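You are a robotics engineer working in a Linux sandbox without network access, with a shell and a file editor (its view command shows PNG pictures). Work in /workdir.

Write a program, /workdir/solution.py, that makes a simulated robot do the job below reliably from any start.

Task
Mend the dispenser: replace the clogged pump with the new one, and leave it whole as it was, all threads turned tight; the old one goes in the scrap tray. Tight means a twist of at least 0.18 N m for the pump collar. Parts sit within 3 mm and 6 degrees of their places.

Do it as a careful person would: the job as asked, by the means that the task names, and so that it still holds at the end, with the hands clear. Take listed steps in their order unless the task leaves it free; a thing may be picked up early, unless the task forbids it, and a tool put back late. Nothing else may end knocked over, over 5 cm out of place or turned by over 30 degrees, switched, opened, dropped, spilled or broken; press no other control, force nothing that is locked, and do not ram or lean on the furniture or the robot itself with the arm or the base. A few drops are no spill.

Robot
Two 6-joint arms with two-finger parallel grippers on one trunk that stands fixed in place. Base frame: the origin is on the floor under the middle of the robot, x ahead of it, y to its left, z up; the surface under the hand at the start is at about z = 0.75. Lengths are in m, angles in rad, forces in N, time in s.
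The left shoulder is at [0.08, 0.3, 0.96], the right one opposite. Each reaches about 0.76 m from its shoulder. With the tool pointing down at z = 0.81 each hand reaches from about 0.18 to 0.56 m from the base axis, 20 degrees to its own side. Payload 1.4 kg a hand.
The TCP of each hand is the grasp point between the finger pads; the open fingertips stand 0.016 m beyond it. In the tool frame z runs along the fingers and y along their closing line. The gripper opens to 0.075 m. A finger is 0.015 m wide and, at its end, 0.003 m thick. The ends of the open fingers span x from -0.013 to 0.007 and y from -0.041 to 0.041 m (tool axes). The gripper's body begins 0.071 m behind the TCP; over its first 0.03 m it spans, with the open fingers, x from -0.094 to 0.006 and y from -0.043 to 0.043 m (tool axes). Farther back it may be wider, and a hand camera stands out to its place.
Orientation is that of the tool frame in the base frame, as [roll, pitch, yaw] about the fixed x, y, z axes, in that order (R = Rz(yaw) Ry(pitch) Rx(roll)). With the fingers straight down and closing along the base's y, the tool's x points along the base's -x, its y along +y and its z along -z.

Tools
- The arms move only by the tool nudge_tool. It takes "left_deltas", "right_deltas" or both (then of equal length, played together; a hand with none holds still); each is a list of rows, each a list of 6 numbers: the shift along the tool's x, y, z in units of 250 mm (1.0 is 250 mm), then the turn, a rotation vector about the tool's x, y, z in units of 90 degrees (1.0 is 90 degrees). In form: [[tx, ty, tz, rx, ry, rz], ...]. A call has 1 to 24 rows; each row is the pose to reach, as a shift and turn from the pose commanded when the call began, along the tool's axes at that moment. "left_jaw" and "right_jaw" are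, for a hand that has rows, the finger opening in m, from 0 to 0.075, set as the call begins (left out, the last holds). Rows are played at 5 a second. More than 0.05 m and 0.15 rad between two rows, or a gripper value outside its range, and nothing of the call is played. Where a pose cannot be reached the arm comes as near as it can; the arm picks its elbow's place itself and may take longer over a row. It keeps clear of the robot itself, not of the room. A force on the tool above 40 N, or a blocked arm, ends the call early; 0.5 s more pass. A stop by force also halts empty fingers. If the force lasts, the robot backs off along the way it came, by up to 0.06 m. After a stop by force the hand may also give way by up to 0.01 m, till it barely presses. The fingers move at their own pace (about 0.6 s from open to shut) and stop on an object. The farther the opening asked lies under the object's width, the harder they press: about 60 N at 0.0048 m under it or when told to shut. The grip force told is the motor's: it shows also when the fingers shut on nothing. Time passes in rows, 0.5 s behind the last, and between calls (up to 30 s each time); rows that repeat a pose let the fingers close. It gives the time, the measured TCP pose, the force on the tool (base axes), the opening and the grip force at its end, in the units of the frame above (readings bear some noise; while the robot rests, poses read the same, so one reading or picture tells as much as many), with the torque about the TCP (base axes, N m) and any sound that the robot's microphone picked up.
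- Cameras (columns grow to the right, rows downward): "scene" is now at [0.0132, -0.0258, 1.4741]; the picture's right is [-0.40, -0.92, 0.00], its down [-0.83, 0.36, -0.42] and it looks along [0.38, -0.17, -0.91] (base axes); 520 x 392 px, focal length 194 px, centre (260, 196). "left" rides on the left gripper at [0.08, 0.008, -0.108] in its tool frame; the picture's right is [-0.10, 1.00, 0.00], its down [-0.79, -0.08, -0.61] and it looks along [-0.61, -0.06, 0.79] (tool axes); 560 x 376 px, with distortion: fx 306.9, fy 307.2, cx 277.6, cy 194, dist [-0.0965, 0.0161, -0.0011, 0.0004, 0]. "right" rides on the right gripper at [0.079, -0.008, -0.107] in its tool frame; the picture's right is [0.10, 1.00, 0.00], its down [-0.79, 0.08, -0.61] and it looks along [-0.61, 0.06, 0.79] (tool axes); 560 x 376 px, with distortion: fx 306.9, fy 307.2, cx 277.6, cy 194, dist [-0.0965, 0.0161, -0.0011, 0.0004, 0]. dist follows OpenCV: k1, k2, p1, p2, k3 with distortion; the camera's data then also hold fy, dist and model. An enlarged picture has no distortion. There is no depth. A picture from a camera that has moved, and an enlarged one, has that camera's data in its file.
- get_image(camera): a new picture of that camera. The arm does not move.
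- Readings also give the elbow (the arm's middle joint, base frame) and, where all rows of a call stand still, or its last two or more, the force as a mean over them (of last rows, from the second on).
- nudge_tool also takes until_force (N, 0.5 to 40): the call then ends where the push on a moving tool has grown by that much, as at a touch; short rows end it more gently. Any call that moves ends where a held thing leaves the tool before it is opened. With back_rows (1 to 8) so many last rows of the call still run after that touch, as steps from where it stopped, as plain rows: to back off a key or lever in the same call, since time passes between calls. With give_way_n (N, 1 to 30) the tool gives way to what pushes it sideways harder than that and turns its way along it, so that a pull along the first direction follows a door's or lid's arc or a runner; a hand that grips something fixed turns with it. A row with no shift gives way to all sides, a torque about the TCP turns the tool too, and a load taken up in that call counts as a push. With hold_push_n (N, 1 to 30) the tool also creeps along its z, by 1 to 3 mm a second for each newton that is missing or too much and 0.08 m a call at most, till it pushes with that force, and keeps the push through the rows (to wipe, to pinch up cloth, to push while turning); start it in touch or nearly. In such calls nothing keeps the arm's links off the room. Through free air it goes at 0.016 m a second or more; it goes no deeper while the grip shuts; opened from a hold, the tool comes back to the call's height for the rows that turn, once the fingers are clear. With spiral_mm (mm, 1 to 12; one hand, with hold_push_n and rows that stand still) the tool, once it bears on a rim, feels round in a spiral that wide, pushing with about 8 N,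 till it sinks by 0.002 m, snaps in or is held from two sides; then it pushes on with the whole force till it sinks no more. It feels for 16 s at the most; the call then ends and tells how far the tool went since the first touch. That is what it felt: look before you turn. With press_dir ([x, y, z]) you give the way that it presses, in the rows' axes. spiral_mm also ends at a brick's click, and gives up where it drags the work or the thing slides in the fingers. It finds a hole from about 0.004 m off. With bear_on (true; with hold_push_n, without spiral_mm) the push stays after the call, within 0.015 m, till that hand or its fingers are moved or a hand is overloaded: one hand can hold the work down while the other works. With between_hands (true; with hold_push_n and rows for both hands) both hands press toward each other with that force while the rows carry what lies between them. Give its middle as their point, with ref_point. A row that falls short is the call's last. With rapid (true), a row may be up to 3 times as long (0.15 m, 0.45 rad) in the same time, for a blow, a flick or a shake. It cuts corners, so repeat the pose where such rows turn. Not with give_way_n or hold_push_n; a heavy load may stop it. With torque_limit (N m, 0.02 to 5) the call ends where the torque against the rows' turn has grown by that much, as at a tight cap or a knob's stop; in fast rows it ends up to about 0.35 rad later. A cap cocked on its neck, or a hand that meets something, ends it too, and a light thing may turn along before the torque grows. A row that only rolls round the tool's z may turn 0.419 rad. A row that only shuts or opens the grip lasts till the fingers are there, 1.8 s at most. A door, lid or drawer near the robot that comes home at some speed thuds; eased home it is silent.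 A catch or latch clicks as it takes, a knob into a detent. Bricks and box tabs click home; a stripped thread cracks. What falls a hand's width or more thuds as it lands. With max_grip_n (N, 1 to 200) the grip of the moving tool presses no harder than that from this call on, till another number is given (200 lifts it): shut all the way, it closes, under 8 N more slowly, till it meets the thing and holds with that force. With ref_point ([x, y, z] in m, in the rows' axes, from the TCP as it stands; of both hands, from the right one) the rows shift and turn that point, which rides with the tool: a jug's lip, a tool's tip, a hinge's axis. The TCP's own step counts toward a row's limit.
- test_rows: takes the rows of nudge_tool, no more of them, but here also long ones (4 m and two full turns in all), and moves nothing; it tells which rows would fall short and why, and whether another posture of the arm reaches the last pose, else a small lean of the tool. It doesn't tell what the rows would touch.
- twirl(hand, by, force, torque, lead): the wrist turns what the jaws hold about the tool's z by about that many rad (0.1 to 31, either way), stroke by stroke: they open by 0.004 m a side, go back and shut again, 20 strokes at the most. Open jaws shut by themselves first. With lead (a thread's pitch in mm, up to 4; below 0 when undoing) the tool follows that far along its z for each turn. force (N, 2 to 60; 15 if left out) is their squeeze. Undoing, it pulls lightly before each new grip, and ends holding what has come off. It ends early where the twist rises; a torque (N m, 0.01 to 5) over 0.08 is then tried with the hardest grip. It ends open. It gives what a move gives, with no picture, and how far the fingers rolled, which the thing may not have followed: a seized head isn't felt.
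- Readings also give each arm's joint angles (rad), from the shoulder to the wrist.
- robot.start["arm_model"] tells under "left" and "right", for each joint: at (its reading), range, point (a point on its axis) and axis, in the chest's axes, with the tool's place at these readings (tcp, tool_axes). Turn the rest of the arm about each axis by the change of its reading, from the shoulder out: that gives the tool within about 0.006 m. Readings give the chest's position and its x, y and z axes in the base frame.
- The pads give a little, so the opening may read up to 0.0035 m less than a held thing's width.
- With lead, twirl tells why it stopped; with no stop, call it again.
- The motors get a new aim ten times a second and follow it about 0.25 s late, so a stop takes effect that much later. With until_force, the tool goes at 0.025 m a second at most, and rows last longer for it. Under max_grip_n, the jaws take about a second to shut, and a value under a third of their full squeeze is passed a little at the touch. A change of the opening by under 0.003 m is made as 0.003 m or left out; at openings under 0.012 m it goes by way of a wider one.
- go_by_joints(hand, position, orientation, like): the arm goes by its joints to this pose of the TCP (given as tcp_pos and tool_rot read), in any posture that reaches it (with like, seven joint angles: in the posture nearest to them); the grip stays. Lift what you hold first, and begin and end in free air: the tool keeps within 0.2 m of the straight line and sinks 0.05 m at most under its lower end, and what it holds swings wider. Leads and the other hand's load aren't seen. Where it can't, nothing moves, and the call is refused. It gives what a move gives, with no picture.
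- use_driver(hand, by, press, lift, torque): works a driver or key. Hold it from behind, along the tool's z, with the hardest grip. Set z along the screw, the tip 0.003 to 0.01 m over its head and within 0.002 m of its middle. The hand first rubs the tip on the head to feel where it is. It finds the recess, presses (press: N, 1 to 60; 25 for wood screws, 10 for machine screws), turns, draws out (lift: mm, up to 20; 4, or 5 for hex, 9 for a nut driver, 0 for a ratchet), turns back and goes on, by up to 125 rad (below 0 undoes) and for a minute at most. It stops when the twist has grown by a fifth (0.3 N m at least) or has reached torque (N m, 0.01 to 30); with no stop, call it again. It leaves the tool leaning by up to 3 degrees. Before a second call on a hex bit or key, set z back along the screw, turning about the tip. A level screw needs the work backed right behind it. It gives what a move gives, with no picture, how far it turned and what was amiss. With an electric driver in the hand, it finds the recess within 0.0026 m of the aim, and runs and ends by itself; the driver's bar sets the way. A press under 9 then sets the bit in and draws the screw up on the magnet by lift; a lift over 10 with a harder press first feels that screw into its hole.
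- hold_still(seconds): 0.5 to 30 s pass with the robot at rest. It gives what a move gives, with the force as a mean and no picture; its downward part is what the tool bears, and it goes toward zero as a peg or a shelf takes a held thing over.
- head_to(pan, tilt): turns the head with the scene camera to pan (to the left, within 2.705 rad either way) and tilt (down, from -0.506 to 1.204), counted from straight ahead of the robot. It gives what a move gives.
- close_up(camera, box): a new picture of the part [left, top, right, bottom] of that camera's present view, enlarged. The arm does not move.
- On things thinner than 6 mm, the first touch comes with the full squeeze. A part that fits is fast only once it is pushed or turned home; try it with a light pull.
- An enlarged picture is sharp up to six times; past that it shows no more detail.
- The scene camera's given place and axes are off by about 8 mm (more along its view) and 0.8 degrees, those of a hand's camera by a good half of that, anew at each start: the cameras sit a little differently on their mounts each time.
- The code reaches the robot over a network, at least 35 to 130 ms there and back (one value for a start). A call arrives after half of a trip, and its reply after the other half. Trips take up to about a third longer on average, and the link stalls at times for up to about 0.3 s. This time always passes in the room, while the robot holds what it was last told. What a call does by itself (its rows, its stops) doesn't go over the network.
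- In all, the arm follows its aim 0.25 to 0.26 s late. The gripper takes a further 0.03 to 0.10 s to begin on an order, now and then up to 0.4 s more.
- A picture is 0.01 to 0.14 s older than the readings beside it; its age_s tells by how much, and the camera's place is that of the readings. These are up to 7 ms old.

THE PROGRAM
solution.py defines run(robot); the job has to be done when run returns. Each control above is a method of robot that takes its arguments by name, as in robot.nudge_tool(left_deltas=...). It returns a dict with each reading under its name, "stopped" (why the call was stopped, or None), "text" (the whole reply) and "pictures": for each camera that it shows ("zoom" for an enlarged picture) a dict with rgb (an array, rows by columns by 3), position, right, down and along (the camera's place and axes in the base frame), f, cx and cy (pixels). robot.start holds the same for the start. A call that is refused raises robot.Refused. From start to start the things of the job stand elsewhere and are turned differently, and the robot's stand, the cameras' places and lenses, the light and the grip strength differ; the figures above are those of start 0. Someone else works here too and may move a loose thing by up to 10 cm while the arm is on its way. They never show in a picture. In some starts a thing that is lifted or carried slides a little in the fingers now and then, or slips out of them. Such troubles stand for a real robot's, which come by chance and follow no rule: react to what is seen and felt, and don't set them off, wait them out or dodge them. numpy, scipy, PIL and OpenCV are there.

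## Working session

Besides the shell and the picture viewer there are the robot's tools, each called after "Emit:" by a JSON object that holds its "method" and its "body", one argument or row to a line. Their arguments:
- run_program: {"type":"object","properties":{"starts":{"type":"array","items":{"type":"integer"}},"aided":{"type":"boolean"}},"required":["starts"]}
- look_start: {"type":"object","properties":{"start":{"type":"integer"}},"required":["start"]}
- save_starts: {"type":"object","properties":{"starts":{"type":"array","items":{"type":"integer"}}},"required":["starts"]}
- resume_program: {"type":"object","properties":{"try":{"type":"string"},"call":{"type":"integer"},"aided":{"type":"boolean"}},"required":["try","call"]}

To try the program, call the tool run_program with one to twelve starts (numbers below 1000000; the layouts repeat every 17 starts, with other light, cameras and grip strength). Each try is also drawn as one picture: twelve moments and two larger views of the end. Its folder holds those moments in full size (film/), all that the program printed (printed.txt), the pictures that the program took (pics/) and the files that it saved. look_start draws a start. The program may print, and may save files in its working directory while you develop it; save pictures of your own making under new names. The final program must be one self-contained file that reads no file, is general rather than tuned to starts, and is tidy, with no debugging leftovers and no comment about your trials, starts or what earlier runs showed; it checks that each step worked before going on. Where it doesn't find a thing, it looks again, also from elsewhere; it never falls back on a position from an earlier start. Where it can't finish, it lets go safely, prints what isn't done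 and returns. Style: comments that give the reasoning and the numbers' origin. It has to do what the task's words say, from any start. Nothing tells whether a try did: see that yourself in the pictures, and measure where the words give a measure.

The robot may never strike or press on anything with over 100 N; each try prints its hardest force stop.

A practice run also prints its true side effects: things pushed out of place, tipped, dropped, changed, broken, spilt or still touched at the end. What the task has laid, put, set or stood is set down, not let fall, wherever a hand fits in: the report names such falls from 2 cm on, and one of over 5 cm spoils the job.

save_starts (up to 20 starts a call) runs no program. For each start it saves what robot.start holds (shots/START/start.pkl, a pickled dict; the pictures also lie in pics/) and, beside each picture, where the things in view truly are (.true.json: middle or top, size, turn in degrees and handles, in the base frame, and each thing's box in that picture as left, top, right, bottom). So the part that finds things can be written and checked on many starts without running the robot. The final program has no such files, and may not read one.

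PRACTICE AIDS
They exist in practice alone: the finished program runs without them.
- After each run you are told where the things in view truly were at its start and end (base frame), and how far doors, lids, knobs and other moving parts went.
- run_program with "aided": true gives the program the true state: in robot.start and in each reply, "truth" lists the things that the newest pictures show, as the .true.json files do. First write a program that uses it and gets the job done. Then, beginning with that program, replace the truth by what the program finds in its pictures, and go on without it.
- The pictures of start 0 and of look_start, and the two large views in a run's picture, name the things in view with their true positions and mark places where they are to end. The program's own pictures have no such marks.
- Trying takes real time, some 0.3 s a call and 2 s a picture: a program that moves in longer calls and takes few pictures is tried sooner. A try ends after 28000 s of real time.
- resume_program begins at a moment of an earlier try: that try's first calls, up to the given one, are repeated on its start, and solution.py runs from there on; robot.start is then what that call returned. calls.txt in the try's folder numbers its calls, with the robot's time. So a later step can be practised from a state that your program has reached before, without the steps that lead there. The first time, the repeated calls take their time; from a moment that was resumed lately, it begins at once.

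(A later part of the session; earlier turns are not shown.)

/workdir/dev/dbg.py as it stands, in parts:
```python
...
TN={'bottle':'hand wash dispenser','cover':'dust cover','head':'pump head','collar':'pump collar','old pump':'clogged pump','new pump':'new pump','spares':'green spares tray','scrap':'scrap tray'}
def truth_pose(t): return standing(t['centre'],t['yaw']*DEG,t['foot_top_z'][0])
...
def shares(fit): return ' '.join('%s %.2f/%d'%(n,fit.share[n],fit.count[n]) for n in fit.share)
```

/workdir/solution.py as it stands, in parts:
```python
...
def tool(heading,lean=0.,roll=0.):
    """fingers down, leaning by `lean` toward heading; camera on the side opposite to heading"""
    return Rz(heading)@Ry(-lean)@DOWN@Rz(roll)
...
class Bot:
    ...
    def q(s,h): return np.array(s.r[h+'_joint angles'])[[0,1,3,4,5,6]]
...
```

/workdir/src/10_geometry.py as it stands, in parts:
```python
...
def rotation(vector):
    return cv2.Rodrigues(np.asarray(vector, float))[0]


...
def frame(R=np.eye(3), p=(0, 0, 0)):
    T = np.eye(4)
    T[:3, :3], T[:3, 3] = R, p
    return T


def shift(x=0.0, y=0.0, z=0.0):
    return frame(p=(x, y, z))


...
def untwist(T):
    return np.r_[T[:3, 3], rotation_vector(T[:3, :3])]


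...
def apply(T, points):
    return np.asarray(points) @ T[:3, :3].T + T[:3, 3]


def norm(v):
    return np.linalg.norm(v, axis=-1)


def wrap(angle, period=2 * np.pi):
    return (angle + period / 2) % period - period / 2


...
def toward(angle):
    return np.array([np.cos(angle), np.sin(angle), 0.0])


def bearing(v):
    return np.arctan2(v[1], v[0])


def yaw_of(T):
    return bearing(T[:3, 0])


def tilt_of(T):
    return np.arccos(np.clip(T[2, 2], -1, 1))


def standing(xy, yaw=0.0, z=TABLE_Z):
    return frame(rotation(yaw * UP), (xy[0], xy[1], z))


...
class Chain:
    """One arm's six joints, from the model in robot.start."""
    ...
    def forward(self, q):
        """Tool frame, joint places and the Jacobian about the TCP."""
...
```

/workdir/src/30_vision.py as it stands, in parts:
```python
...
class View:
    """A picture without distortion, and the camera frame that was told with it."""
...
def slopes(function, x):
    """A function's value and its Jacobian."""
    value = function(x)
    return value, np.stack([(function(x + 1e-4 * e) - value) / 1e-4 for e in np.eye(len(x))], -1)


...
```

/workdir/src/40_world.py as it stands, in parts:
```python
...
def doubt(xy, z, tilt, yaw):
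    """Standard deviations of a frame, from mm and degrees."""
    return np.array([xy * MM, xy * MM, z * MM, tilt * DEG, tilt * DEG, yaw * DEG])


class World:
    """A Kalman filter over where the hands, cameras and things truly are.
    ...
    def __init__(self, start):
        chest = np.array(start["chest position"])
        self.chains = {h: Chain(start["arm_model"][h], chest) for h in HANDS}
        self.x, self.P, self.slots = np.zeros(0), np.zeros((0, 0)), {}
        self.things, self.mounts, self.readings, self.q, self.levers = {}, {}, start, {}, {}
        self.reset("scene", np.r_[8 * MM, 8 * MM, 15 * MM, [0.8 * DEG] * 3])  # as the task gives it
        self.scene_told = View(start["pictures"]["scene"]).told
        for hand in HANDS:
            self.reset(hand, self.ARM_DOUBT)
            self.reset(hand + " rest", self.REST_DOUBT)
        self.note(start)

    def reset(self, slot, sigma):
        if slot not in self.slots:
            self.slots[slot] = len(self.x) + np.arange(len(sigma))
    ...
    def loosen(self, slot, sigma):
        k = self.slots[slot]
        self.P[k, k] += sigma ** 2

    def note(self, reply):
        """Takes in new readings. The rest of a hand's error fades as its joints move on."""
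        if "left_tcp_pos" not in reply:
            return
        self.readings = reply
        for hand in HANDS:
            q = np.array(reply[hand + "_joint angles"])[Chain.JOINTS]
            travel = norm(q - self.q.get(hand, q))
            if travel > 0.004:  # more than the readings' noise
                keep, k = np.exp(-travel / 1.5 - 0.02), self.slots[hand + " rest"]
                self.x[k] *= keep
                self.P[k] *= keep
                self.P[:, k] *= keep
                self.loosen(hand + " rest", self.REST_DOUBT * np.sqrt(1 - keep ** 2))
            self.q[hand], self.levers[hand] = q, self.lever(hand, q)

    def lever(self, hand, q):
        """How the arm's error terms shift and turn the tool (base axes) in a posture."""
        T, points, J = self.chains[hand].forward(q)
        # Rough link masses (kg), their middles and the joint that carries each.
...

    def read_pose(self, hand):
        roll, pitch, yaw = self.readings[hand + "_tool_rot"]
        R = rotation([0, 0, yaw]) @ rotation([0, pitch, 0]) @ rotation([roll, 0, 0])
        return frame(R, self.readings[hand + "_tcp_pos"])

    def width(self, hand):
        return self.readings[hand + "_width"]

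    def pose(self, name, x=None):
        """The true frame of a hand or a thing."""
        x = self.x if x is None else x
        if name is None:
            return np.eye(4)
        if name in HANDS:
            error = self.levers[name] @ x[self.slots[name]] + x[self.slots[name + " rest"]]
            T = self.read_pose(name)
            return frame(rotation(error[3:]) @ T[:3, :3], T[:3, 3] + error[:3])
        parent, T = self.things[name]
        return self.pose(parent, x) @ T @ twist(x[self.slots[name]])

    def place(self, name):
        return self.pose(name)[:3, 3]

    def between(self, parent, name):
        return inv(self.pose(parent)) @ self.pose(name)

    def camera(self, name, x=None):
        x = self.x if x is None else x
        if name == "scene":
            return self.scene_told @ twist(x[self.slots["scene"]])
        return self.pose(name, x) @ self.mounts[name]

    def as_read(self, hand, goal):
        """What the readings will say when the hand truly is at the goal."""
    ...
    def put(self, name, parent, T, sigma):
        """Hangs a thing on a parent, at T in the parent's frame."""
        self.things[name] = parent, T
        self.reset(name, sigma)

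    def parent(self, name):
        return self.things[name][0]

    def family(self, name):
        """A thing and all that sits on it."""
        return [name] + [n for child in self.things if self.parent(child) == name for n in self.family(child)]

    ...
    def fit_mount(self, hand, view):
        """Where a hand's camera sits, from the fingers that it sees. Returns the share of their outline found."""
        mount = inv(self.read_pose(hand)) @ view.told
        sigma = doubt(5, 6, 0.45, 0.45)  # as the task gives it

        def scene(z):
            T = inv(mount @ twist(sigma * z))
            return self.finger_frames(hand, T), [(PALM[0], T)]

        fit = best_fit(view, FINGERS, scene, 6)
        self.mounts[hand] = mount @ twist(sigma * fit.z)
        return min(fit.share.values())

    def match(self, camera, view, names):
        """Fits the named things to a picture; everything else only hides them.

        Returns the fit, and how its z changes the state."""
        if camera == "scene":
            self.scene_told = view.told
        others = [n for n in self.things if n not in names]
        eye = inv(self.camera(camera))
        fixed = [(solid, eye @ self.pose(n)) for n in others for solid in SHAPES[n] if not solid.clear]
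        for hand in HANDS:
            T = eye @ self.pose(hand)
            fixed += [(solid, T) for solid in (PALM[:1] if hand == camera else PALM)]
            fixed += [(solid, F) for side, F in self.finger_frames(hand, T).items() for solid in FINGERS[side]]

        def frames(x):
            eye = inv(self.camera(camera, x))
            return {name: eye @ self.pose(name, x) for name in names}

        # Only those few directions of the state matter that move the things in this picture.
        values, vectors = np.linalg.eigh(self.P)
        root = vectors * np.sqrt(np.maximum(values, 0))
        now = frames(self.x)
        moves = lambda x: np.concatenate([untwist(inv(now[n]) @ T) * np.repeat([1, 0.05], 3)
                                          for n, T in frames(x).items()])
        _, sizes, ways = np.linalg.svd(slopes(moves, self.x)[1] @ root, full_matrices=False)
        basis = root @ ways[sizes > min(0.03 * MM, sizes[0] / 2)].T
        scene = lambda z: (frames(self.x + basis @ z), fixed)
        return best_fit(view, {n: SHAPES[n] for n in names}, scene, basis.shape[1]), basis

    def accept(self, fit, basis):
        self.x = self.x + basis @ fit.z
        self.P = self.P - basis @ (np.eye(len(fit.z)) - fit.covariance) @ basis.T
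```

```bash
cd /workdir && python3 - <<'E'
import re
p='src/40_world.py'; s=open(p).read()
s=s.replace('''        self.things, self.mounts, self.readings, self.q, self.levers = {}, {}, start, {}, {}
''','''        self.things, self.mounts, self.readings, self.read, self.q, self.levers = {}, {}, start, {}, {}, {}
''')
s=s.replace('''        self.note(start)

    def reset''','''        self.note(start)
        self.told_mounts = {h: inv(self.read[h]) @ View(start["pictures"][h]).told for h in HANDS}

    def reset''')
s=s.replace('''            self.q[hand], self.levers[hand] = q, self.lever(hand, q)
''','''            self.q[hand], self.levers[hand] = q, self.lever(hand, q)
            roll, pitch, yaw = reply[hand + "_tool_rot"]
            R = rotation([0, 0, yaw]) @ rotation([0, pitch, 0]) @ rotation([roll, 0, 0])
            self.read[hand] = frame(R, reply[hand + "_tcp_pos"])
''')
s=s.replace('''    def read_pose(self, hand):
        roll, pitch, yaw = self.readings[hand + "_tool_rot"]
        R = rotation([0, 0, yaw]) @ rotation([0, pitch, 0]) @ rotation([roll, 0, 0])
        return frame(R, self.readings[hand + "_tcp_pos"])

''','')
s=s.replace("T = self.read_pose(name)","T = self.read[name]")
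s=s.replace("mount = inv(self.read_pose(hand)) @ view.told","mount = self.told_mounts[hand]")
s=s.replace('''            self.scene_told = view.told
''','''            self.scene_told = view.told
        else:
            self.read[camera] = view.told @ inv(self.told_mounts[camera])
''')
s=s.replace('''    def parent(self, name):''','''    def rehang(self, name, parent, sigma):
        """Hangs a thing on another parent where it is; sigma: how far it may have moved in that."""
        T, k = self.between(parent, name), self.slots[name]
        A = np.eye(len(self.x))
        A[k] = slopes(lambda x: untwist(inv(self.pose(parent, x) @ T) @ self.pose(name, x)), self.x)[1]
        self.things[name], self.x[k], self.P = (parent, T), 0, A @ self.P @ A.T
        self.loosen(name, sigma)

    def observe(self, function, sigma):
        """Takes in that function(state) is zero, give or take sigma."""
        miss, J = slopes(function, self.x)
        gain = self.P @ J.T @ np.linalg.inv(J @ self.P @ J.T + np.diag(np.square(sigma)))
        self.x, self.P = self.x - gain @ miss, self.P - gain @ J @ self.P

    def parent(self, name):''')
open(p,'w').write(s)
E
cat > src/50_rig.py <<'E'


# --------------------------------------------------------------------- rig

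class Rig:
    """The robot, moved and looked through in true coordinates."""

    def __init__(self, robot):
        self.robot, self.world = robot, World(robot.start)
        self.full = {camera: View(picture) for camera, picture in robot.start["pictures"].items()}

    def call(self, name, **arguments):
        reply = getattr(self.robot, name)(**arguments)
        self.world.note(reply)
        return reply

    def force(self, hand):
        return np.array(self.world.readings[hand + "_contact_force"])

    def nudge(self, hand, steps, jaw=None, **options):
        """steps: shifts (m) and rotation vectors (rad) in the tool's axes."""
        rows = (np.array(steps, float) / np.repeat([0.25, np.pi / 2], 3)).tolist()
        if jaw is not None:
            options[hand + "_jaw"] = float(jaw)
        return self.call("nudge_tool", **{hand + "_deltas": rows}, **options)

    def move(self, hand, goal, pace=0.03, **options):
        """Straight to a true frame, `pace` metres a row."""
        while True:
            way = untwist(inv(self.world.read[hand]) @ self.world.as_read(hand, goal))
            n = int(max(norm(way[:3]) / pace, norm(way[3:]) / min(0.14, 8 * pace))) + 1
            reply = self.nudge(hand, [way * (k + 1) / n for k in range(min(n, 24))], **options)
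            if n <= 24 or reply["stopped"]:
                return reply

    def miss(self, hand, goal):
        way = untwist(inv(self.world.pose(hand)) @ goal)
        return norm(way[:3]), norm(way[3:])

    def settle(self, hand, goal, within=MM, **options):
        """The soft joints stop short, so the rest of the way is asked for again."""
        for _ in range(4):
            distance, angle = self.miss(hand, goal)
            if distance < within and angle < 12 * within:
                return True
            if self.move(hand, goal, **options)["stopped"]:
                break
        return False

    def jaws(self, hand, opening, force=None):
        options = {} if force is None else {"max_grip_n": force}
        self.nudge(hand, np.zeros((1, 6)), opening, **options)
        return self.world.width(hand)

    def picture(self, camera, names, margin=0.012):
        """A picture, enlarged to the named things and `margin` metres around them."""
        full, eye = self.full[camera], inv(self.world.camera(camera))
        points = np.concatenate([apply(eye @ self.world.pose(n), s.points) for n in names for s in SHAPES[n]])
        pixels, pad = full.pixels(points), full.f * margin / max(points[:, 2].min(), 0.05)
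        low, high = np.clip([pixels.min(0) - pad, pixels.max(0) + pad], 0, full.size)
        size = full.size * np.clip(((high - low) / full.size).max(), 1 / 5, 1)
        if size[0] > 0.85 * full.size[0]:
            return View(self.call("get_image", camera=camera)["pictures"][camera])
        corner = np.clip((low + high - size) / 2, 0, full.size - size)
        box = [int(v) for v in np.r_[corner, corner + size]]
        return View(self.call("close_up", camera=camera, box=box)["pictures"]["zoom"])
E
cat >> dev/dbg.py <<'E'
class Log:
    """dev only: logs every call, and world + picture at each match."""
    lines=[]; looks=[]; truth={}; n=0; pic=None; tag=''
    @classmethod
    def say(c,*a):
        c.lines.append(' '.join(str(x) for x in a)); open('log.txt','w').write('\n'.join(c.lines)+'\n')
    @classmethod
    def save(c): pickle.dump(c.looks,open('looks.pkl','wb'))
def extra(r): return ' | '.join(l for l in r['text'].split('\n') if l.strip() and not any(l.startswith(k) for k in('t:','left_','right_','chest','head pan','left joints','right joints','truth')))[:400]
if 'Rig' in globals():
    _call=Rig.call
    def _c(self,name,**kw):
        r=_call(self,name,**kw); Log.n+=1
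        if r.get('truth'):
            for t in r['truth']: Log.truth[t['name']]=dict(t,n=Log.n)
        for k,p in (r.get('pictures') or {}).items():
            Log.pic=dict({a:b for a,b in p.items() if a!='rgb'},file='%03d_%s.png'%(Log.n,k))
        if name not in('get_image','close_up'):
            h=kw.get('hand') or ('left' if 'left_deltas' in kw else 'right')
            o={k:(np.round(v,3).tolist() if not isinstance(v,str) else v) for k,v in kw.items() if 'deltas' not in k and k!='hand'}
            d=kw.get(h+'_deltas')
            if h+'_tcp_pos' in r:
                Log.say(' #%d t%.0f %s %s'%(Log.n,r['t'],name[:5],h[0]),'' if d is None else '%dx%s'%(len(d),np.round(np.array(d[-1])*[250,250,250,90,90,90],1).tolist()),o or '','p',np.round(self.world.place(h)*1e3,1).tolist(),'F',r[h+'_contact_force'],'M',r[h+'_moment'],'w %.1f g %.0f'%(r[h+'_width']*1e3,r[h+'_grip_force']),extra(r))
        return r
    Rig.call=_c
    _match=World.match
    def _m(self,camera,view,names,*a,**k):
        st={k_:copy.deepcopy(v) for k_,v in self.__dict__.items() if k_ not in('chains','readings')}
        st['readings']={a_:b for a_,b in self.readings.items() if a_ not in('pictures','truth','arm_model','text')}
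        if Log.pic: Log.looks.append(dict(n=Log.n,tag=Log.tag,camera=camera,names=list(names),pic=Log.pic,state=st,truth=dict(Log.truth)))
        fit,basis=_match(self,camera,view,names,*a,**k)
        if Log.pic: Log.say(' #%d look %s x%.1f z2 %.0f'%(Log.n,camera,view.f/307,fit.z@fit.z),shares(fit))
        return fit,basis
    World.match=_m
def tell(rig,*names):
    for n in names:
        t=Log.truth.get(TN[n]); s='    = %s'%n
        if n in rig.world.things:
            T=rig.world.pose(n); s+=' est %s yaw %.0f tilt %.1f'%(np.round(T[:3,3]*1e3,1).tolist(),yaw_of(T)/DEG,tilt_of(T)/DEG)
        if t: s+=' TRUE(#%d) %s z %s yaw %s tilt %s'%(t['n'],t['centre'],t['foot_top_z'],t['yaw'],t['tilt'])
        Log.say(s)
E
cat > dev/L.py <<'E'
import sys,pickle,json,glob,time,copy
for f in sorted(glob.glob('/workdir/src/[1-8]*.py')): exec(compile(open(f).read(),f,'exec'))
exec(compile(open('/workdir/dev/dbg.py').read(),'dbg.py','exec'))
def load(run): return pickle.load(open(f'/workdir/runs/{run}/log.pkl','rb'))
def rundir(run): return sorted(glob.glob(f'/workdir/runs/{run}*'))[0]
_start=pickle.load(open('/workdir/shots/0/start.pkl','rb'))
def looks(run):
    d=rundir(run); L=pickle.load(open(d+'/looks.pkl','rb'))
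    for e in L: e['dir']=d
    return {e['n']:e for e in L[::-1]}
def view_of(e): return View(dict(e['pic'],rgb=cv2.imread(e['dir']+'/pics/'+e['pic']['file'])[...,::-1]))
def world_of(e):
    w=World.__new__(World); w.__dict__.update(copy.deepcopy(e['state']))
    w.chains={h:Chain(_start['arm_model'][h],np.array(_start['chest position'])) for h in HANDS}
    return w
E
cat > build.sh <<'E'
#!/bin/bash
# build.sh            -> final solution.py
# build.sh dev [exp]  -> with logging hooks (and an experiment instead of 90_run.py)
cd /workdir
if [ "$1" = dev ]; then
  cat src/[0-8]*.py dev/dbg.py ${2:-src/90_run.py} dev/wrap.py > solution.py
else cat src/[0-9]*.py > solution.py; fi
python3 -m py_compile solution.py && rm -rf __pycache__ && wc -l solution.py
E
chmod +x build.sh
cat > dev/wrap.py <<'E'
_run=run
def run(robot):
    try: _run(robot)
    except Exception:
        import traceback; Log.say(traceback.format_exc()); print(traceback.format_exc()[-600:])
    finally: Log.save()
E
cat > dev/e5.py <<'E'
def look(g,cam,names,around=None,margin=0.012):
    v=g.picture(cam,around or names,margin); fit,basis=g.world.match(cam,v,names)
    if fit.score>10: g.world.accept(fit,basis)
    return fit
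def on_table(w,n):
    w.observe(lambda x:(lambda T:np.r_[T[2,3]-TABLE_Z,T[2,:2]])(w.pose(n,x)),[.2*MM,.1*DEG,.1*DEG])
def gripped(w,h,n):
    w.rehang(n,h,doubt(1,.5,1,1)); w.loosen(h+' rest',doubt(1,.5,.3,.3))
    def f(x):
        T=inv(w.pose(h,x))@w.pose(n,x); a=T[:3,2]; p=T[:3,3]-a*(a@T[:3,3])
        return np.r_[p[1],a[1]]
    w.observe(f,[.5*MM,1*DEG])
def run(robot):
    g=Rig(robot); w=g.world; T={t['name']:t for t in robot.start['truth']}
    for h in HANDS: Log.say('mount',w.fit_mount(h,g.full[h]))
    for n in('bottle','spares','scrap'): w.put(n,None,truth_pose(T[TN[n]]),doubt(2,.3,.1,2))
    for n in('old pump','collar','head','cover'): w.put(n,'bottle',shift(z=SEAT[n]),doubt(.01,.01,.01,.01))
    w.put('new pump','spares',shift(z=.008),doubt(1,.5,1,1))
    for h,sg in(('left',1),('right',-1)):
        p=w.place(h); g.move(h,tool([p[0],p[1],.96],0,5*DEG)); g.move(h,tool([.30,.3*sg,.96],0,20*DEG))
    B=w.place('bottle'); nat=bearing(B-[.06,-.3,0]); H=lambda:nat+wrap(yaw_of(w.pose('bottle'))-nat,np.pi/2)
    hold=lambda back,z=.075:tool(w.place('bottle')+z*UP-back*toward(H()),H(),70*DEG)
    fam=lambda:w.family('bottle')
    g.move('right',hold(.14,.12)); look(g,'right',fam(),margin=.04); look(g,'right',fam())
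    g.move('right',hold(.065)); look(g,'right',fam()); g.settle('right',hold(.065)); look(g,'right',fam())
    g.move('right',hold(.008),pace=.015); g.settle('right',hold(.008)); look(g,'right',fam()); g.settle('right',hold(.008))
    g.jaws('right',0,30); gripped(w,'right','bottle'); look(g,'right',fam()); tell(g,'bottle')
    carry=lambda h,n,goal:goal@inv(w.between(h,n))
    g.move('right',carry('right','bottle',shift(z=.02)@w.pose('bottle')),pace=.01); look(g,'right',fam()); tell(g,'bottle')
    spot=np.array([.36,.07]); turn=bearing(spot-[.06,-.3])-H(); yaw=yaw_of(w.pose('bottle'))+turn
    goal=carry('right','bottle',standing(spot,yaw,.77)); g.move('right',goal,pace=.015); g.settle('right',goal); look(g,'right',fam()); look(g,'scene',fam()); tell(g,'bottle')
    down=lambda h:(w.pose(h)[:3,:3].T@-UP).tolist()
    g.move('right',carry('right','bottle',standing(spot,yaw,.753)),pace=.005); look(g,'right',fam()); tell(g,'bottle')
    g.nudge('right',np.zeros((10,6)),hold_push_n=15,press_dir=down('right'),bear_on=True)
    w.rehang('bottle',None,doubt(1,3,2,1)); on_table(w,'bottle'); w.loosen('right rest',doubt(2,2,1,1)); look(g,'right',fam()); tell(g,'bottle')
    # cover
    HL=bearing(spot-[.06,.3]); at=lambda n,z,lean,back=0:tool(apply(w.pose(n),[0,0,z])-back*toward(HL),HL,lean*DEG)
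    g.move('left',at('cover',.11,20,.06)); look(g,'left',fam(),margin=.04); look(g,'left',fam())
    g.move('left',at('cover',.105,20)); look(g,'left',fam()); g.settle('left',at('cover',.105,20))
    g.move('left',at('cover',.06,20),pace=.015); look(g,'left',fam()); g.settle('left',at('cover',.06,20)); look(g,'right',fam())
    g.jaws('left',0,15); gripped(w,'left','cover'); look(g,'left',fam())
    for k in range(6):
        g.move('left',shift(z=.004)@w.pose('left')); g.call('get_image',camera='right'); tell(g,'bottle','cover')
    g.move('left',shift(z=.06)@w.pose('left'),pace=.015); look(g,'left',['cover']); look(g,'left',fam()); look(g,'right',fam()); tell(g,'bottle','cover')
    park=np.array([.33,.24]); HP=bearing(park-[.06,.3]); yaw=yaw_of(w.pose('cover'))+HP-HL
    g.move('left',carry('left','cover',standing(park,yaw,.9))); g.move('left',carry('left','cover',standing(park,yaw,.765))); look(g,'left',['cover']); tell(g,'cover')
    g.move('left',carry('left','cover',standing(park,yaw,.735)),pace=.004,until_force=4); look(g,'left',['cover']); tell(g,'cover')
    g.jaws('left',.075); w.rehang('cover',None,doubt(1,3,2,1)); on_table(w,'cover'); look(g,'left',['cover']); tell(g,'cover')
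    g.move('left',shift(z=.07)@w.pose('left')); look(g,'left',['cover'])
    # head
    g.move('left',shift(z=.08)@w.pose('left'))
    HL=HL+wrap(yaw_of(w.pose('head'))+np.pi/2-HL,np.pi); Log.say('HL',HL/DEG)
    g.move('left',at('head',.06,0,.03)); look(g,'left',fam()); look(g,'left',fam(),['head','collar'])
    g.move('left',at('head',.045,0)); g.settle('left',at('head',.045,0)); look(g,'left',fam(),['head','collar']); look(g,'right',fam(),['head','collar'])
    g.move('left',at('head',.017,0),pace=.01,jaw=.045); look(g,'left',fam(),['head','collar']); g.settle('left',at('head',.017,0))
    g.jaws('left',0,25); gripped(w,'left','head'); look(g,'left',fam()+['head'],['head','collar'])
    for k in range(6):
        g.move('left',shift(z=.004)@w.pose('left')); g.call('get_image',camera='right'); tell(g,'old pump','head')
    g.move('left',shift(z=.02)@w.pose('left'),pace=.015); look(g,'left',['head']); look(g,'left',fam(),['collar']); look(g,'right',fam(),['collar','head']); tell(g,'bottle','head')
    park=np.array([.32,.33]); yaw=yaw_of(w.pose('head'))+0-HL
    g.move('left',carry('left','head',standing([.34,.12],yaw,.93)));g.move('left',carry('left','head',standing(park,yaw,.93))); g.move('left',carry('left','head',standing(park,yaw,.765))); look(g,'left',['head']); tell(g,'head')
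    g.move('left',carry('left','head',standing(park,yaw,.735)),pace=.004,until_force=4); look(g,'left',['head']); tell(g,'head')
    g.jaws('left',.05); w.rehang('head',None,doubt(1,3,2,1)); on_table(w,'head'); look(g,'left',['head']); tell(g,'head')
    g.move('left',shift(z=.05)@w.pose('left')); look(g,'left',['head']); g.move('left',shift(z=.13)@w.pose('left'))
    # collar
    HL=bearing(spot-[.06,.3])
    g.move('left',at('collar',.08,0,.03),jaw=.06); look(g,'left',fam()); g.settle('left',at('collar',.06,0)); look(g,'left',fam(),['collar'],.03)
    g.move('left',at('collar',.02,0),pace=.01); look(g,'left',fam(),['collar'],.03); g.settle('left',at('collar',.02,0)); look(g,'right',fam(),['collar'],.03)
    for k in range(4):
        r=g.call('twirl',hand='left',by=-3.0,force=25,torque=1.0,lead=-3); g.call('close_up',camera='right',box=[170,100,390,248]); tell(g,'bottle','collar','old pump')
E
./build.sh dev dev/e5.py
```

```text
864 solution.py
```

Emit:
{"method": "run_program", "body": {
  "starts": [6],
  "aided": true
}}

```text
start 6: the program ran to its end; ended at 30 s after 31 calls; force stops 0; side effects: disp bottle is still touched; picture: runs/007_start6/film.png
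truly, at the start (base frame, m): hand wash dispenser middle [0.408, 0.053, 0.81], turned -99.0 degrees; new pump middle [0.451, 0.292, 0.826], turned -67.0 degrees; pump head middle [0.404, 0.054, 0.904], turned -99.0 degrees; pump collar middle [0.408, 0.053, 0.867], turned -99.0 degrees; dust cover middle [0.408, 0.053, 0.884], turned -99.0 degrees; disp scrap top [0.37, -0.369, 0.754], turned -59.0 degrees; green spares tray middle [0.451, 0.292, 0.793], turned -67.0 degrees; scrap tray middle [0.37, -0.369, 0.759], turned -59.0 degrees; crumpled wet wipe middle [0.644, -0.276, 0.762], its own corners [[0.578, -0.237, 0.778], [0.61, -0.313, 0.753], [0.68, -0.33, 0.77], [0.669, -0.233, 0.753]], 54% lying open; fresh wet wipe middle [0.69, -0.391, 0.76], its own corners [[0.614, -0.372, 0.76], [0.615, -0.41, 0.76], [0.765, -0.41, 0.76], [0.764, -0.372, 0.76]], 65% lying open; pack of wet wipes middle [0.69, -0.392, 0.759]; leaflet middle [0.678, 0.12, 0.883], turned -93.0 degrees; plastic basket middle [0.723, -0.343, 0.788], turned -90.0 degrees; folded wet wipe middle [0.758, -0.27, 0.755], its own corners [[0.725, -0.232, 0.753], [0.724, -0.232, 0.753], [0.725, -0.233, 0.754], [0.726, -0.232, 0.754]], 27% lying open
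truly, at the end (base frame, m): hand wash dispenser middle [0.377, 0.096, 0.814], turned -129.0 degrees; new pump middle [0.451, 0.292, 0.826], turned -67.0 degrees; pump head middle [0.365, 0.089, 0.906], turned -129.0 degrees; pump collar middle [0.372, 0.09, 0.87], turned -129.0 degrees; dust cover middle [0.37, 0.088, 0.887], turned -129.0 degrees; clogged pump middle [0.374, 0.093, 0.842], turned -129.0 degrees; green spares tray middle [0.451, 0.292, 0.793], turned -67.0 degrees; leaflet middle [0.678, 0.12, 0.883], turned -93.0 degrees
nc(a, 'round', decimals=decimals, out=out)
    return _wrapit(obj, method, *args, **kwds)
    result = getattr(arr, method)(*args, **kwds)
numpy._core._exceptions._UFuncOutputCastingError: Cannot cast ufunc 'multiply' output from dtype('float64') to dtype('bool') with casting rule 'same_kind'
```

```bash
cd /workdir && sed -i 's/np.round(v,3).tolist() if not isinstance(v,str) else v/np.round(v,3).tolist() if not isinstance(v,(str,bool)) else v/' dev/dbg.py && cut -c1-260 runs/007_start6/log.txt | head -44
```

```text
mount 0.5982905982905983
mount 0.5945945945945946
 #1 t2 nudge l 3x[0.9, -0.3, -71.2, -0.2, -5.7, -0.4]  p [395.5, 298.1, 955.4] F [4.2, -0.1, 0.2] M [0.0, 0.01, -0.04] w 74.9 g 0 
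 #2 t3 nudge l 4x[94.8, 2.0, -12.4, -0.2, -15.3, 0.1]  p [301.8, 298.9, 963.5] F [1.0, -0.4, 1.1] M [-0.01, 0.01, -0.02] w 74.9 g 0 
 #3 t4 nudge r 3x[-0.3, -0.5, -76.7, -0.4, -4.8, -0.0]  p [398.8, -302.6, 957.3] F [0.3, 0.2, -2.0] M [0.05, -0.03, -0.01] w 74.9 g 0 
 #4 t6 nudge r 4x[98.2, 2.4, -10.9, -0.1, -15.2, -0.1]  p [301.9, -300.7, 961.6] F [1.8, -0.5, 1.9] M [-0.01, 0.05, -0.03] w 74.9 g 0 
 #5 t8 nudge r 12x[-47.9, 215.2, 115.2, -58.8, -41.1, -58.7]  p [383.6, -85.6, 872.5] F [-3.0, 0.0, 0.1] M [0.0, -0.02, -0.01] w 74.9 g 0 
 #6 look right x1.3 z2 1 bottle 0.77/122 old pump 0.67/12 collar 0.78/27 head 0.79/29 cover 0.88/76
 #7 look right x1.6 z2 0 bottle 0.76/147 old pump 0.50/14 collar 0.94/34 head 0.80/35 cover 0.87/91
 #8 t11 nudge r 4x[16.5, -0.8, 94.1, -1.2, -0.6, 0.5]  p [397.2, -10.8, 824.5] F [-0.9, -1.2, 0.4] M [0.01, 0.01, 0.01] w 74.9 g 0 
 #9 look right x1.0 z2 1 bottle 0.58/151 old pump 0.38/8 collar 0.80/25 head 0.93/29 cover 0.88/50
 #10 t12 nudge r 1x[-2.3, -1.1, -1.3, 0.3, -0.4, 0.2]  p [400.8, -10.8, 824.1] F [-1.4, -0.1, -0.2] M [0.02, -0.04, 0.02] w 74.9 g 0 
 #11 t13 nudge r 1x[-0.7, 2.4, -0.6, 0.1, 0.1, 0.5]  p [398.5, -10.2, 823.8] F [1.2, -0.6, 0.1] M [-0.05, 0.05, 0.04] w 74.9 g 0 
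 #12 t14 nudge r 1x[-1.0, 0.0, -1.0, 0.1, 0.1, -0.1]  p [398.2, -12.0, 822.6] F [-2.0, -0.3, -0.3] M [-0.02, -0.03, -0.04] w 74.9 g 0 
 #13 t14 nudge r 1x[-2.7, 0.0, 0.4, -0.1, -0.0, -0.3]  p [398.2, -11.0, 825.0] F [0.9, 0.6, -1.1] M [-0.02, -0.04, 0.02] w 74.9 g 0 
 #14 look right x1.0 z2 0 bottle 0.66/137 old pump 0.71/7 collar 0.80/25 head 0.86/29 cover 0.81/54
 #15 t16 nudge r 4x[-18.6, -0.3, 53.3, 0.0, -0.0, -0.0]  p [408.8, 44.4, 829.0] F [-1.9, -0.7, 1.6] M [0.03, -0.05, 0.05] w 74.9 g 0 
 #16 t17 nudge r 1x[3.5, 2.0, 2.2, -0.1, 0.3, 0.7]  p [406.1, 45.1, 823.5] F [-1.2, -0.5, 1.0] M [-0.02, -0.05, 0.04] w 74.9 g 0 
 #17 t18 nudge r 1x[-1.6, -0.7, 0.1, 0.2, -0.2, -0.1]  p [405.9, 45.5, 823.6] F [0.5, 0.0, 2.6] M [-0.02, 0.1, 0.01] w 74.9 g 0 
 #18 t18 nudge r 1x[-1.4, -0.9, -0.2, 0.1, -0.2, -0.4]  p [407.5, 45.3, 824.6] F [-0.3, -0.9, -0.7] M [0.0, -0.02, -0.01] w 74.9 g 0 
 #19 look right x1.0 z2 0 bottle 0.44/173 old pump 0.00/0 collar 0.58/19 head 0.00/0 cover 0.74/23
 #20 t20 nudge r 1x[0.0, 0.0, 0.0, 0.0, 0.0, 0.0] {'max_grip_n': 30, 'right_jaw': 0.0} p [408.4, 45.5, 824.4] F [-1.0, -1.5, 0.3] M [-0.01, -0.02, 0.02] w 57.8 g 32 
 #21 look right x1.0 z2 0 bottle 0.42/153 old pump 0.00/0 collar 0.84/19 head 0.00/0 cover 0.73/22
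    = bottle est [408.2, 54.6, 751.1] yaw -99 tilt 0.5 TRUE(#21) [0.408, 0.053, 0.81] z [0.75, 0.871] yaw -99.0 tilt 0
 #22 t22 nudge r 2x[-18.8, 0.6, -6.6, -0.0, 0.0, 0.0]  p [402.4, 41.0, 828.3] F [1.8, 0.8, -5.3] M [0.07, -0.08, 0.03] w 57.8 g 31 
 #23 look right x1.0 z2 0 bottle 0.56/153 old pump 0.00/0 collar 0.84/19 head 0.00/0 cover 0.50/22
    = bottle est [399.4, 47.5, 754.2] yaw -99 tilt 3.2 TRUE(#23) [0.402, 0.047, 0.812] z [0.75, 0.875] yaw -99.0 tilt 3
 #24 t24 nudge r 5x[-17.4, 49.4, 8.1, 28.2, -3.7, 8.9]  p [352.5, 54.0, 830.4] F [0.7, -0.7, -6.7] M [0.07, -0.06, 0.06] w 57.8 g 31 
 #25 t25 nudge r 1x[-17.0, 4.1, 3.0, 0.1, -3.2, 0.8]  p [351.9, 59.1, 836.5] F [0.4, -0.4, -3.5] M [-0.14, 0.0, -0.02] w 57.8 g 31 
 #26 t25 nudge r 1x[-9.9, 0.5, 2.4, -0.2, -1.7, -0.1]  p [355.2, 63.7, 844.2] F [-0.4, 0.3, -5.1] M [-0.02, -0.02, -0.05] w 57.8 g 31 
 #27 look right x1.0 z2 0 bottle 0.73/152 old pump 0.00/0 collar 0.84/19 head 0.00/0 cover 0.77/22
 #28 look scene x3.4 z2 1 bottle 0.26/17 old pump 0.00/0 collar 0.40/10 head 0.81/32 cover 0.83/59
    = bottle est [359.4, 71.4, 769.6] yaw -129 tilt 0.2 TRUE(#28) [0.356, 0.07, 0.826] z [0.765, 0.887] yaw -129.0 tilt 1
 #29 t28 nudge r 4x[15.8, -1.7, 4.5, 0.1, -0.2, 0.0]  p [355.0, 66.8, 833.0] F [-0.8, -2.8, -0.9] M [-0.06, 0.08, 0.01] w 57.8 g 32 
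 #30 look right x1.0 z2 0 bottle 0.69/152 old pump 0.00/0 collar 0.84/19 head 0.00/0 cover 0.82/22
    = bottle est [360.3, 73.9, 758.6] yaw -129 tilt 0.5 TRUE(#30) [0.358, 0.071, 0.816] z [0.755, 0.877] yaw -129.0 tilt 1
Traceback (most recent call last):
  File "solution.py", line 861, in run
    try: _run(robot)
         ~~~~^^^^^^^
  File "solution.py", line 822, in run
    g.nudge('right',np.zeros((10,6)),hold_push_n=15,press_dir=down('right'),bear_on=True)
    ~~~~~~~^^^^^^^^^^^^^^^^^^^^^^^^^^^^^^^^^^^^^^^^^^^^^^^^^^^^^^^^^^^^^^^^^^^^^^^^^^^^^^
  File "solution.py", line 685, in nudge
```

View /workdir/runs/007_start6/film.png

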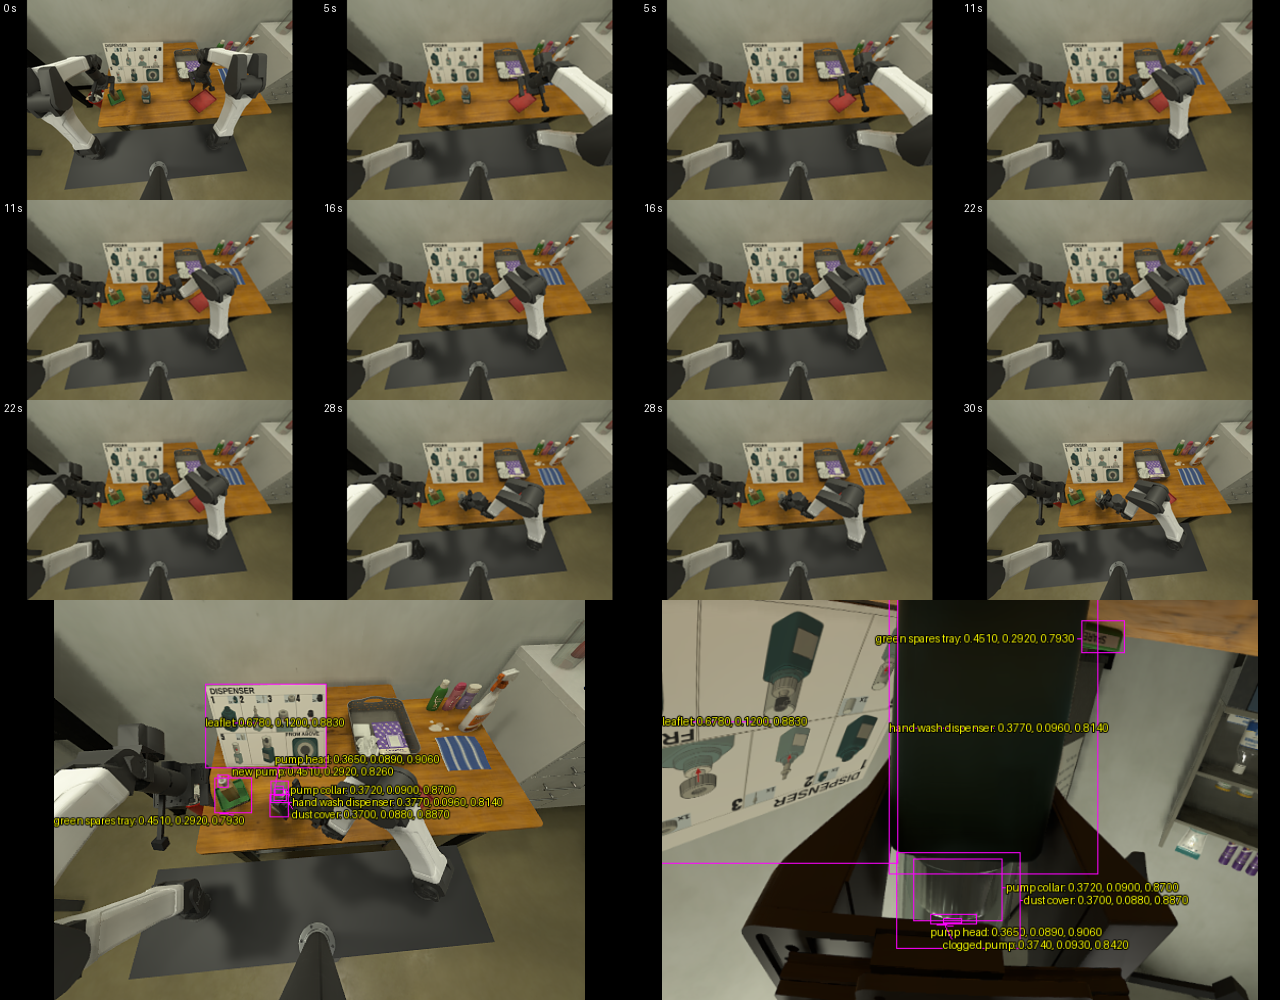

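```bash
cd /workdir && python3 - <<'E'
p='dev/dbg.py'; s=open(p).read()
s=s.replace("lines=[]; looks=[];","lines=[]; looks=[]; calls=[];")
s=s.replace("def save(c): pickle.dump(c.looks,open('looks.pkl','wb'))","def save(c): pickle.dump(c.looks,open('looks.pkl','wb')); pickle.dump(c.calls,open('calls.pkl','wb'))")
s=s.replace("        if r.get('truth'):\n","        Log.calls.append((name,kw,{a:b for a,b in r.items() if a not in('pictures','arm_model')}))\n        if r.get('truth'):\n")
open(p,'w').write(s)
p='src/40_world.py'; s=open(p).read()
open(p,'w').write(s)
p='src/50_rig.py'; s=open(p).read()
s=s.replace('''    def miss(self''','''    def give(self, hand, wrench):
        """How far a force and torque on the tool (base axes) bend the joints' springs, in the tool's axes."""
        J = self.world.chains[hand].forward(self.world.q[hand])[2]
        return np.kron(np.eye(2), self.world.read[hand][:3, :3].T) @ J @ (J.T @ wrench / self.STIFFNESS)

    def miss(self''')
s=s.replace('''    def __init__(self, robot):''','''    STIFFNESS = np.array([80, 80, 80, 40, 10, 10.0])  # N m / rad

    def __init__(self, robot):''')
s=s.replace('''    def force(self, hand):
        return np.array(self.world.readings[hand + "_contact_force"])
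''','''    def wrench(self, hand):
        return np.r_[self.world.readings[hand + "_contact_force"], self.world.readings[hand + "_moment"]]
''')
open(p,'w').write(s)
p='dev/e5.py'; s=open(p).read()
s=s.replace("""    g.nudge('right',np.zeros((10,6)),hold_push_n=15,press_dir=down('right'),bear_on=True)
""","""    for F in (0,4,8,12):
        d=-g.give('right',np.r_[0,0,F,0,0,0]-g.wrench('right')); g.nudge('right',[d*.33,d*.66,d]); g.call('get_image',camera='right'); tell(g,'bottle')
""")
s=s.replace("""    for k in range(6):
        g.move('left',shift(z=.004)@w.pose('left')); g.call('get_image',camera='right'); tell(g,'bottle','cover')
""","""    pull(g,'cover')
""").replace("""    for k in range(6):
        g.move('left',shift(z=.004)@w.pose('left')); g.call('get_image',camera='right'); tell(g,'old pump','head')
""","""    pull(g,'head')
""")
s=s.replace("def run(robot):","""def pull(g,n):
    z0=g.world.place('left')[2]
    for F in range(2,22,2):
        d=-g.give('left',np.r_[0,0,-F,0,0,0]-g.wrench('left')); g.nudge('left',[d*.5,d]); g.call('get_image',camera='left'); tell(g,'bottle',n)
        if g.world.place('left')[2]>z0+.008: break
def run(robot):""")
s=s.replace("hold(.008)","hold(.013)").replace("back,z=.075","back,z=.08")
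open('dev/e6.py','w').write(s)
E
./build.sh dev dev/e6.py
```

```text
876 solution.py
```

Emit:
{"method": "run_program", "body": {
  "starts": [6],
  "aided": true
}}

```text
start 6: the program ran to its end; ended at 178 s after 140 calls; force stops 1, the hardest at 44 N; side effects: disp bottle is still touched; disp pump old is still touched; disp collar is still touched; picture: runs/008_start6/film.png
truly, at the start (base frame, m): hand wash dispenser middle [0.408, 0.053, 0.81], turned -99.0 degrees; new pump middle [0.451, 0.292, 0.826], turned -67.0 degrees; pump head middle [0.404, 0.054, 0.904], turned -99.0 degrees; pump collar middle [0.408, 0.053, 0.867], turned -99.0 degrees; dust cover middle [0.408, 0.053, 0.884], turned -99.0 degrees; disp scrap top [0.37, -0.369, 0.754], turned -59.0 degrees; green spares tray middle [0.451, 0.292, 0.793], turned -67.0 degrees; scrap tray middle [0.37, -0.369, 0.759], turned -59.0 degrees; crumpled wet wipe middle [0.644, -0.276, 0.762], its own corners [[0.578, -0.237, 0.778], [0.61, -0.313, 0.753], [0.68, -0.33, 0.77], [0.669, -0.233, 0.753]], 54% lying open; fresh wet wipe middle [0.69, -0.391, 0.76], its own corners [[0.614, -0.372, 0.76], [0.615, -0.41, 0.76], [0.765, -0.41, 0.76], [0.764, -0.372, 0.76]], 65% lying open; pack of wet wipes middle [0.69, -0.392, 0.759]; leaflet middle [0.678, 0.12, 0.883], turned -93.0 degrees; plastic basket middle [0.723, -0.343, 0.788], turned -90.0 degrees; folded wet wipe middle [0.758, -0.27, 0.755], its own corners [[0.725, -0.232, 0.753], [0.724, -0.232, 0.753], [0.725, -0.233, 0.754], [0.726, -0.232, 0.754]], 27% lying open
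truly, at the end (base frame, m): hand wash dispenser middle [0.37, 0.062, 0.811], turned -132.0 degrees; new pump middle [0.451, 0.292, 0.826], turned -67.0 degrees; pump head middle [0.315, 0.332, 0.761], turned -93.0 degrees; pump collar middle [0.371, 0.061, 0.868], turned -128.0 degrees; dust cover middle [0.326, 0.239, 0.789], turned -107.0 degrees; clogged pump middle [0.37, 0.062, 0.84], turned -42.0 degrees; green spares tray middle [0.451, 0.292, 0.793], turned -67.0 degrees; leaflet middle [0.678, 0.12, 0.883], turned -93.0 degrees; scrap tray middle [0.37, -0.369, 0.759], turned -59.0 degrees; crumpled wet wipe middle [0.644, -0.276, 0.762], its own corners [[0.578, -0.237, 0.778], [0.61, -0.313, 0.753], [0.68, -0.33, 0.77], [0.669, -0.233, 0.753]], 54% lying open
```

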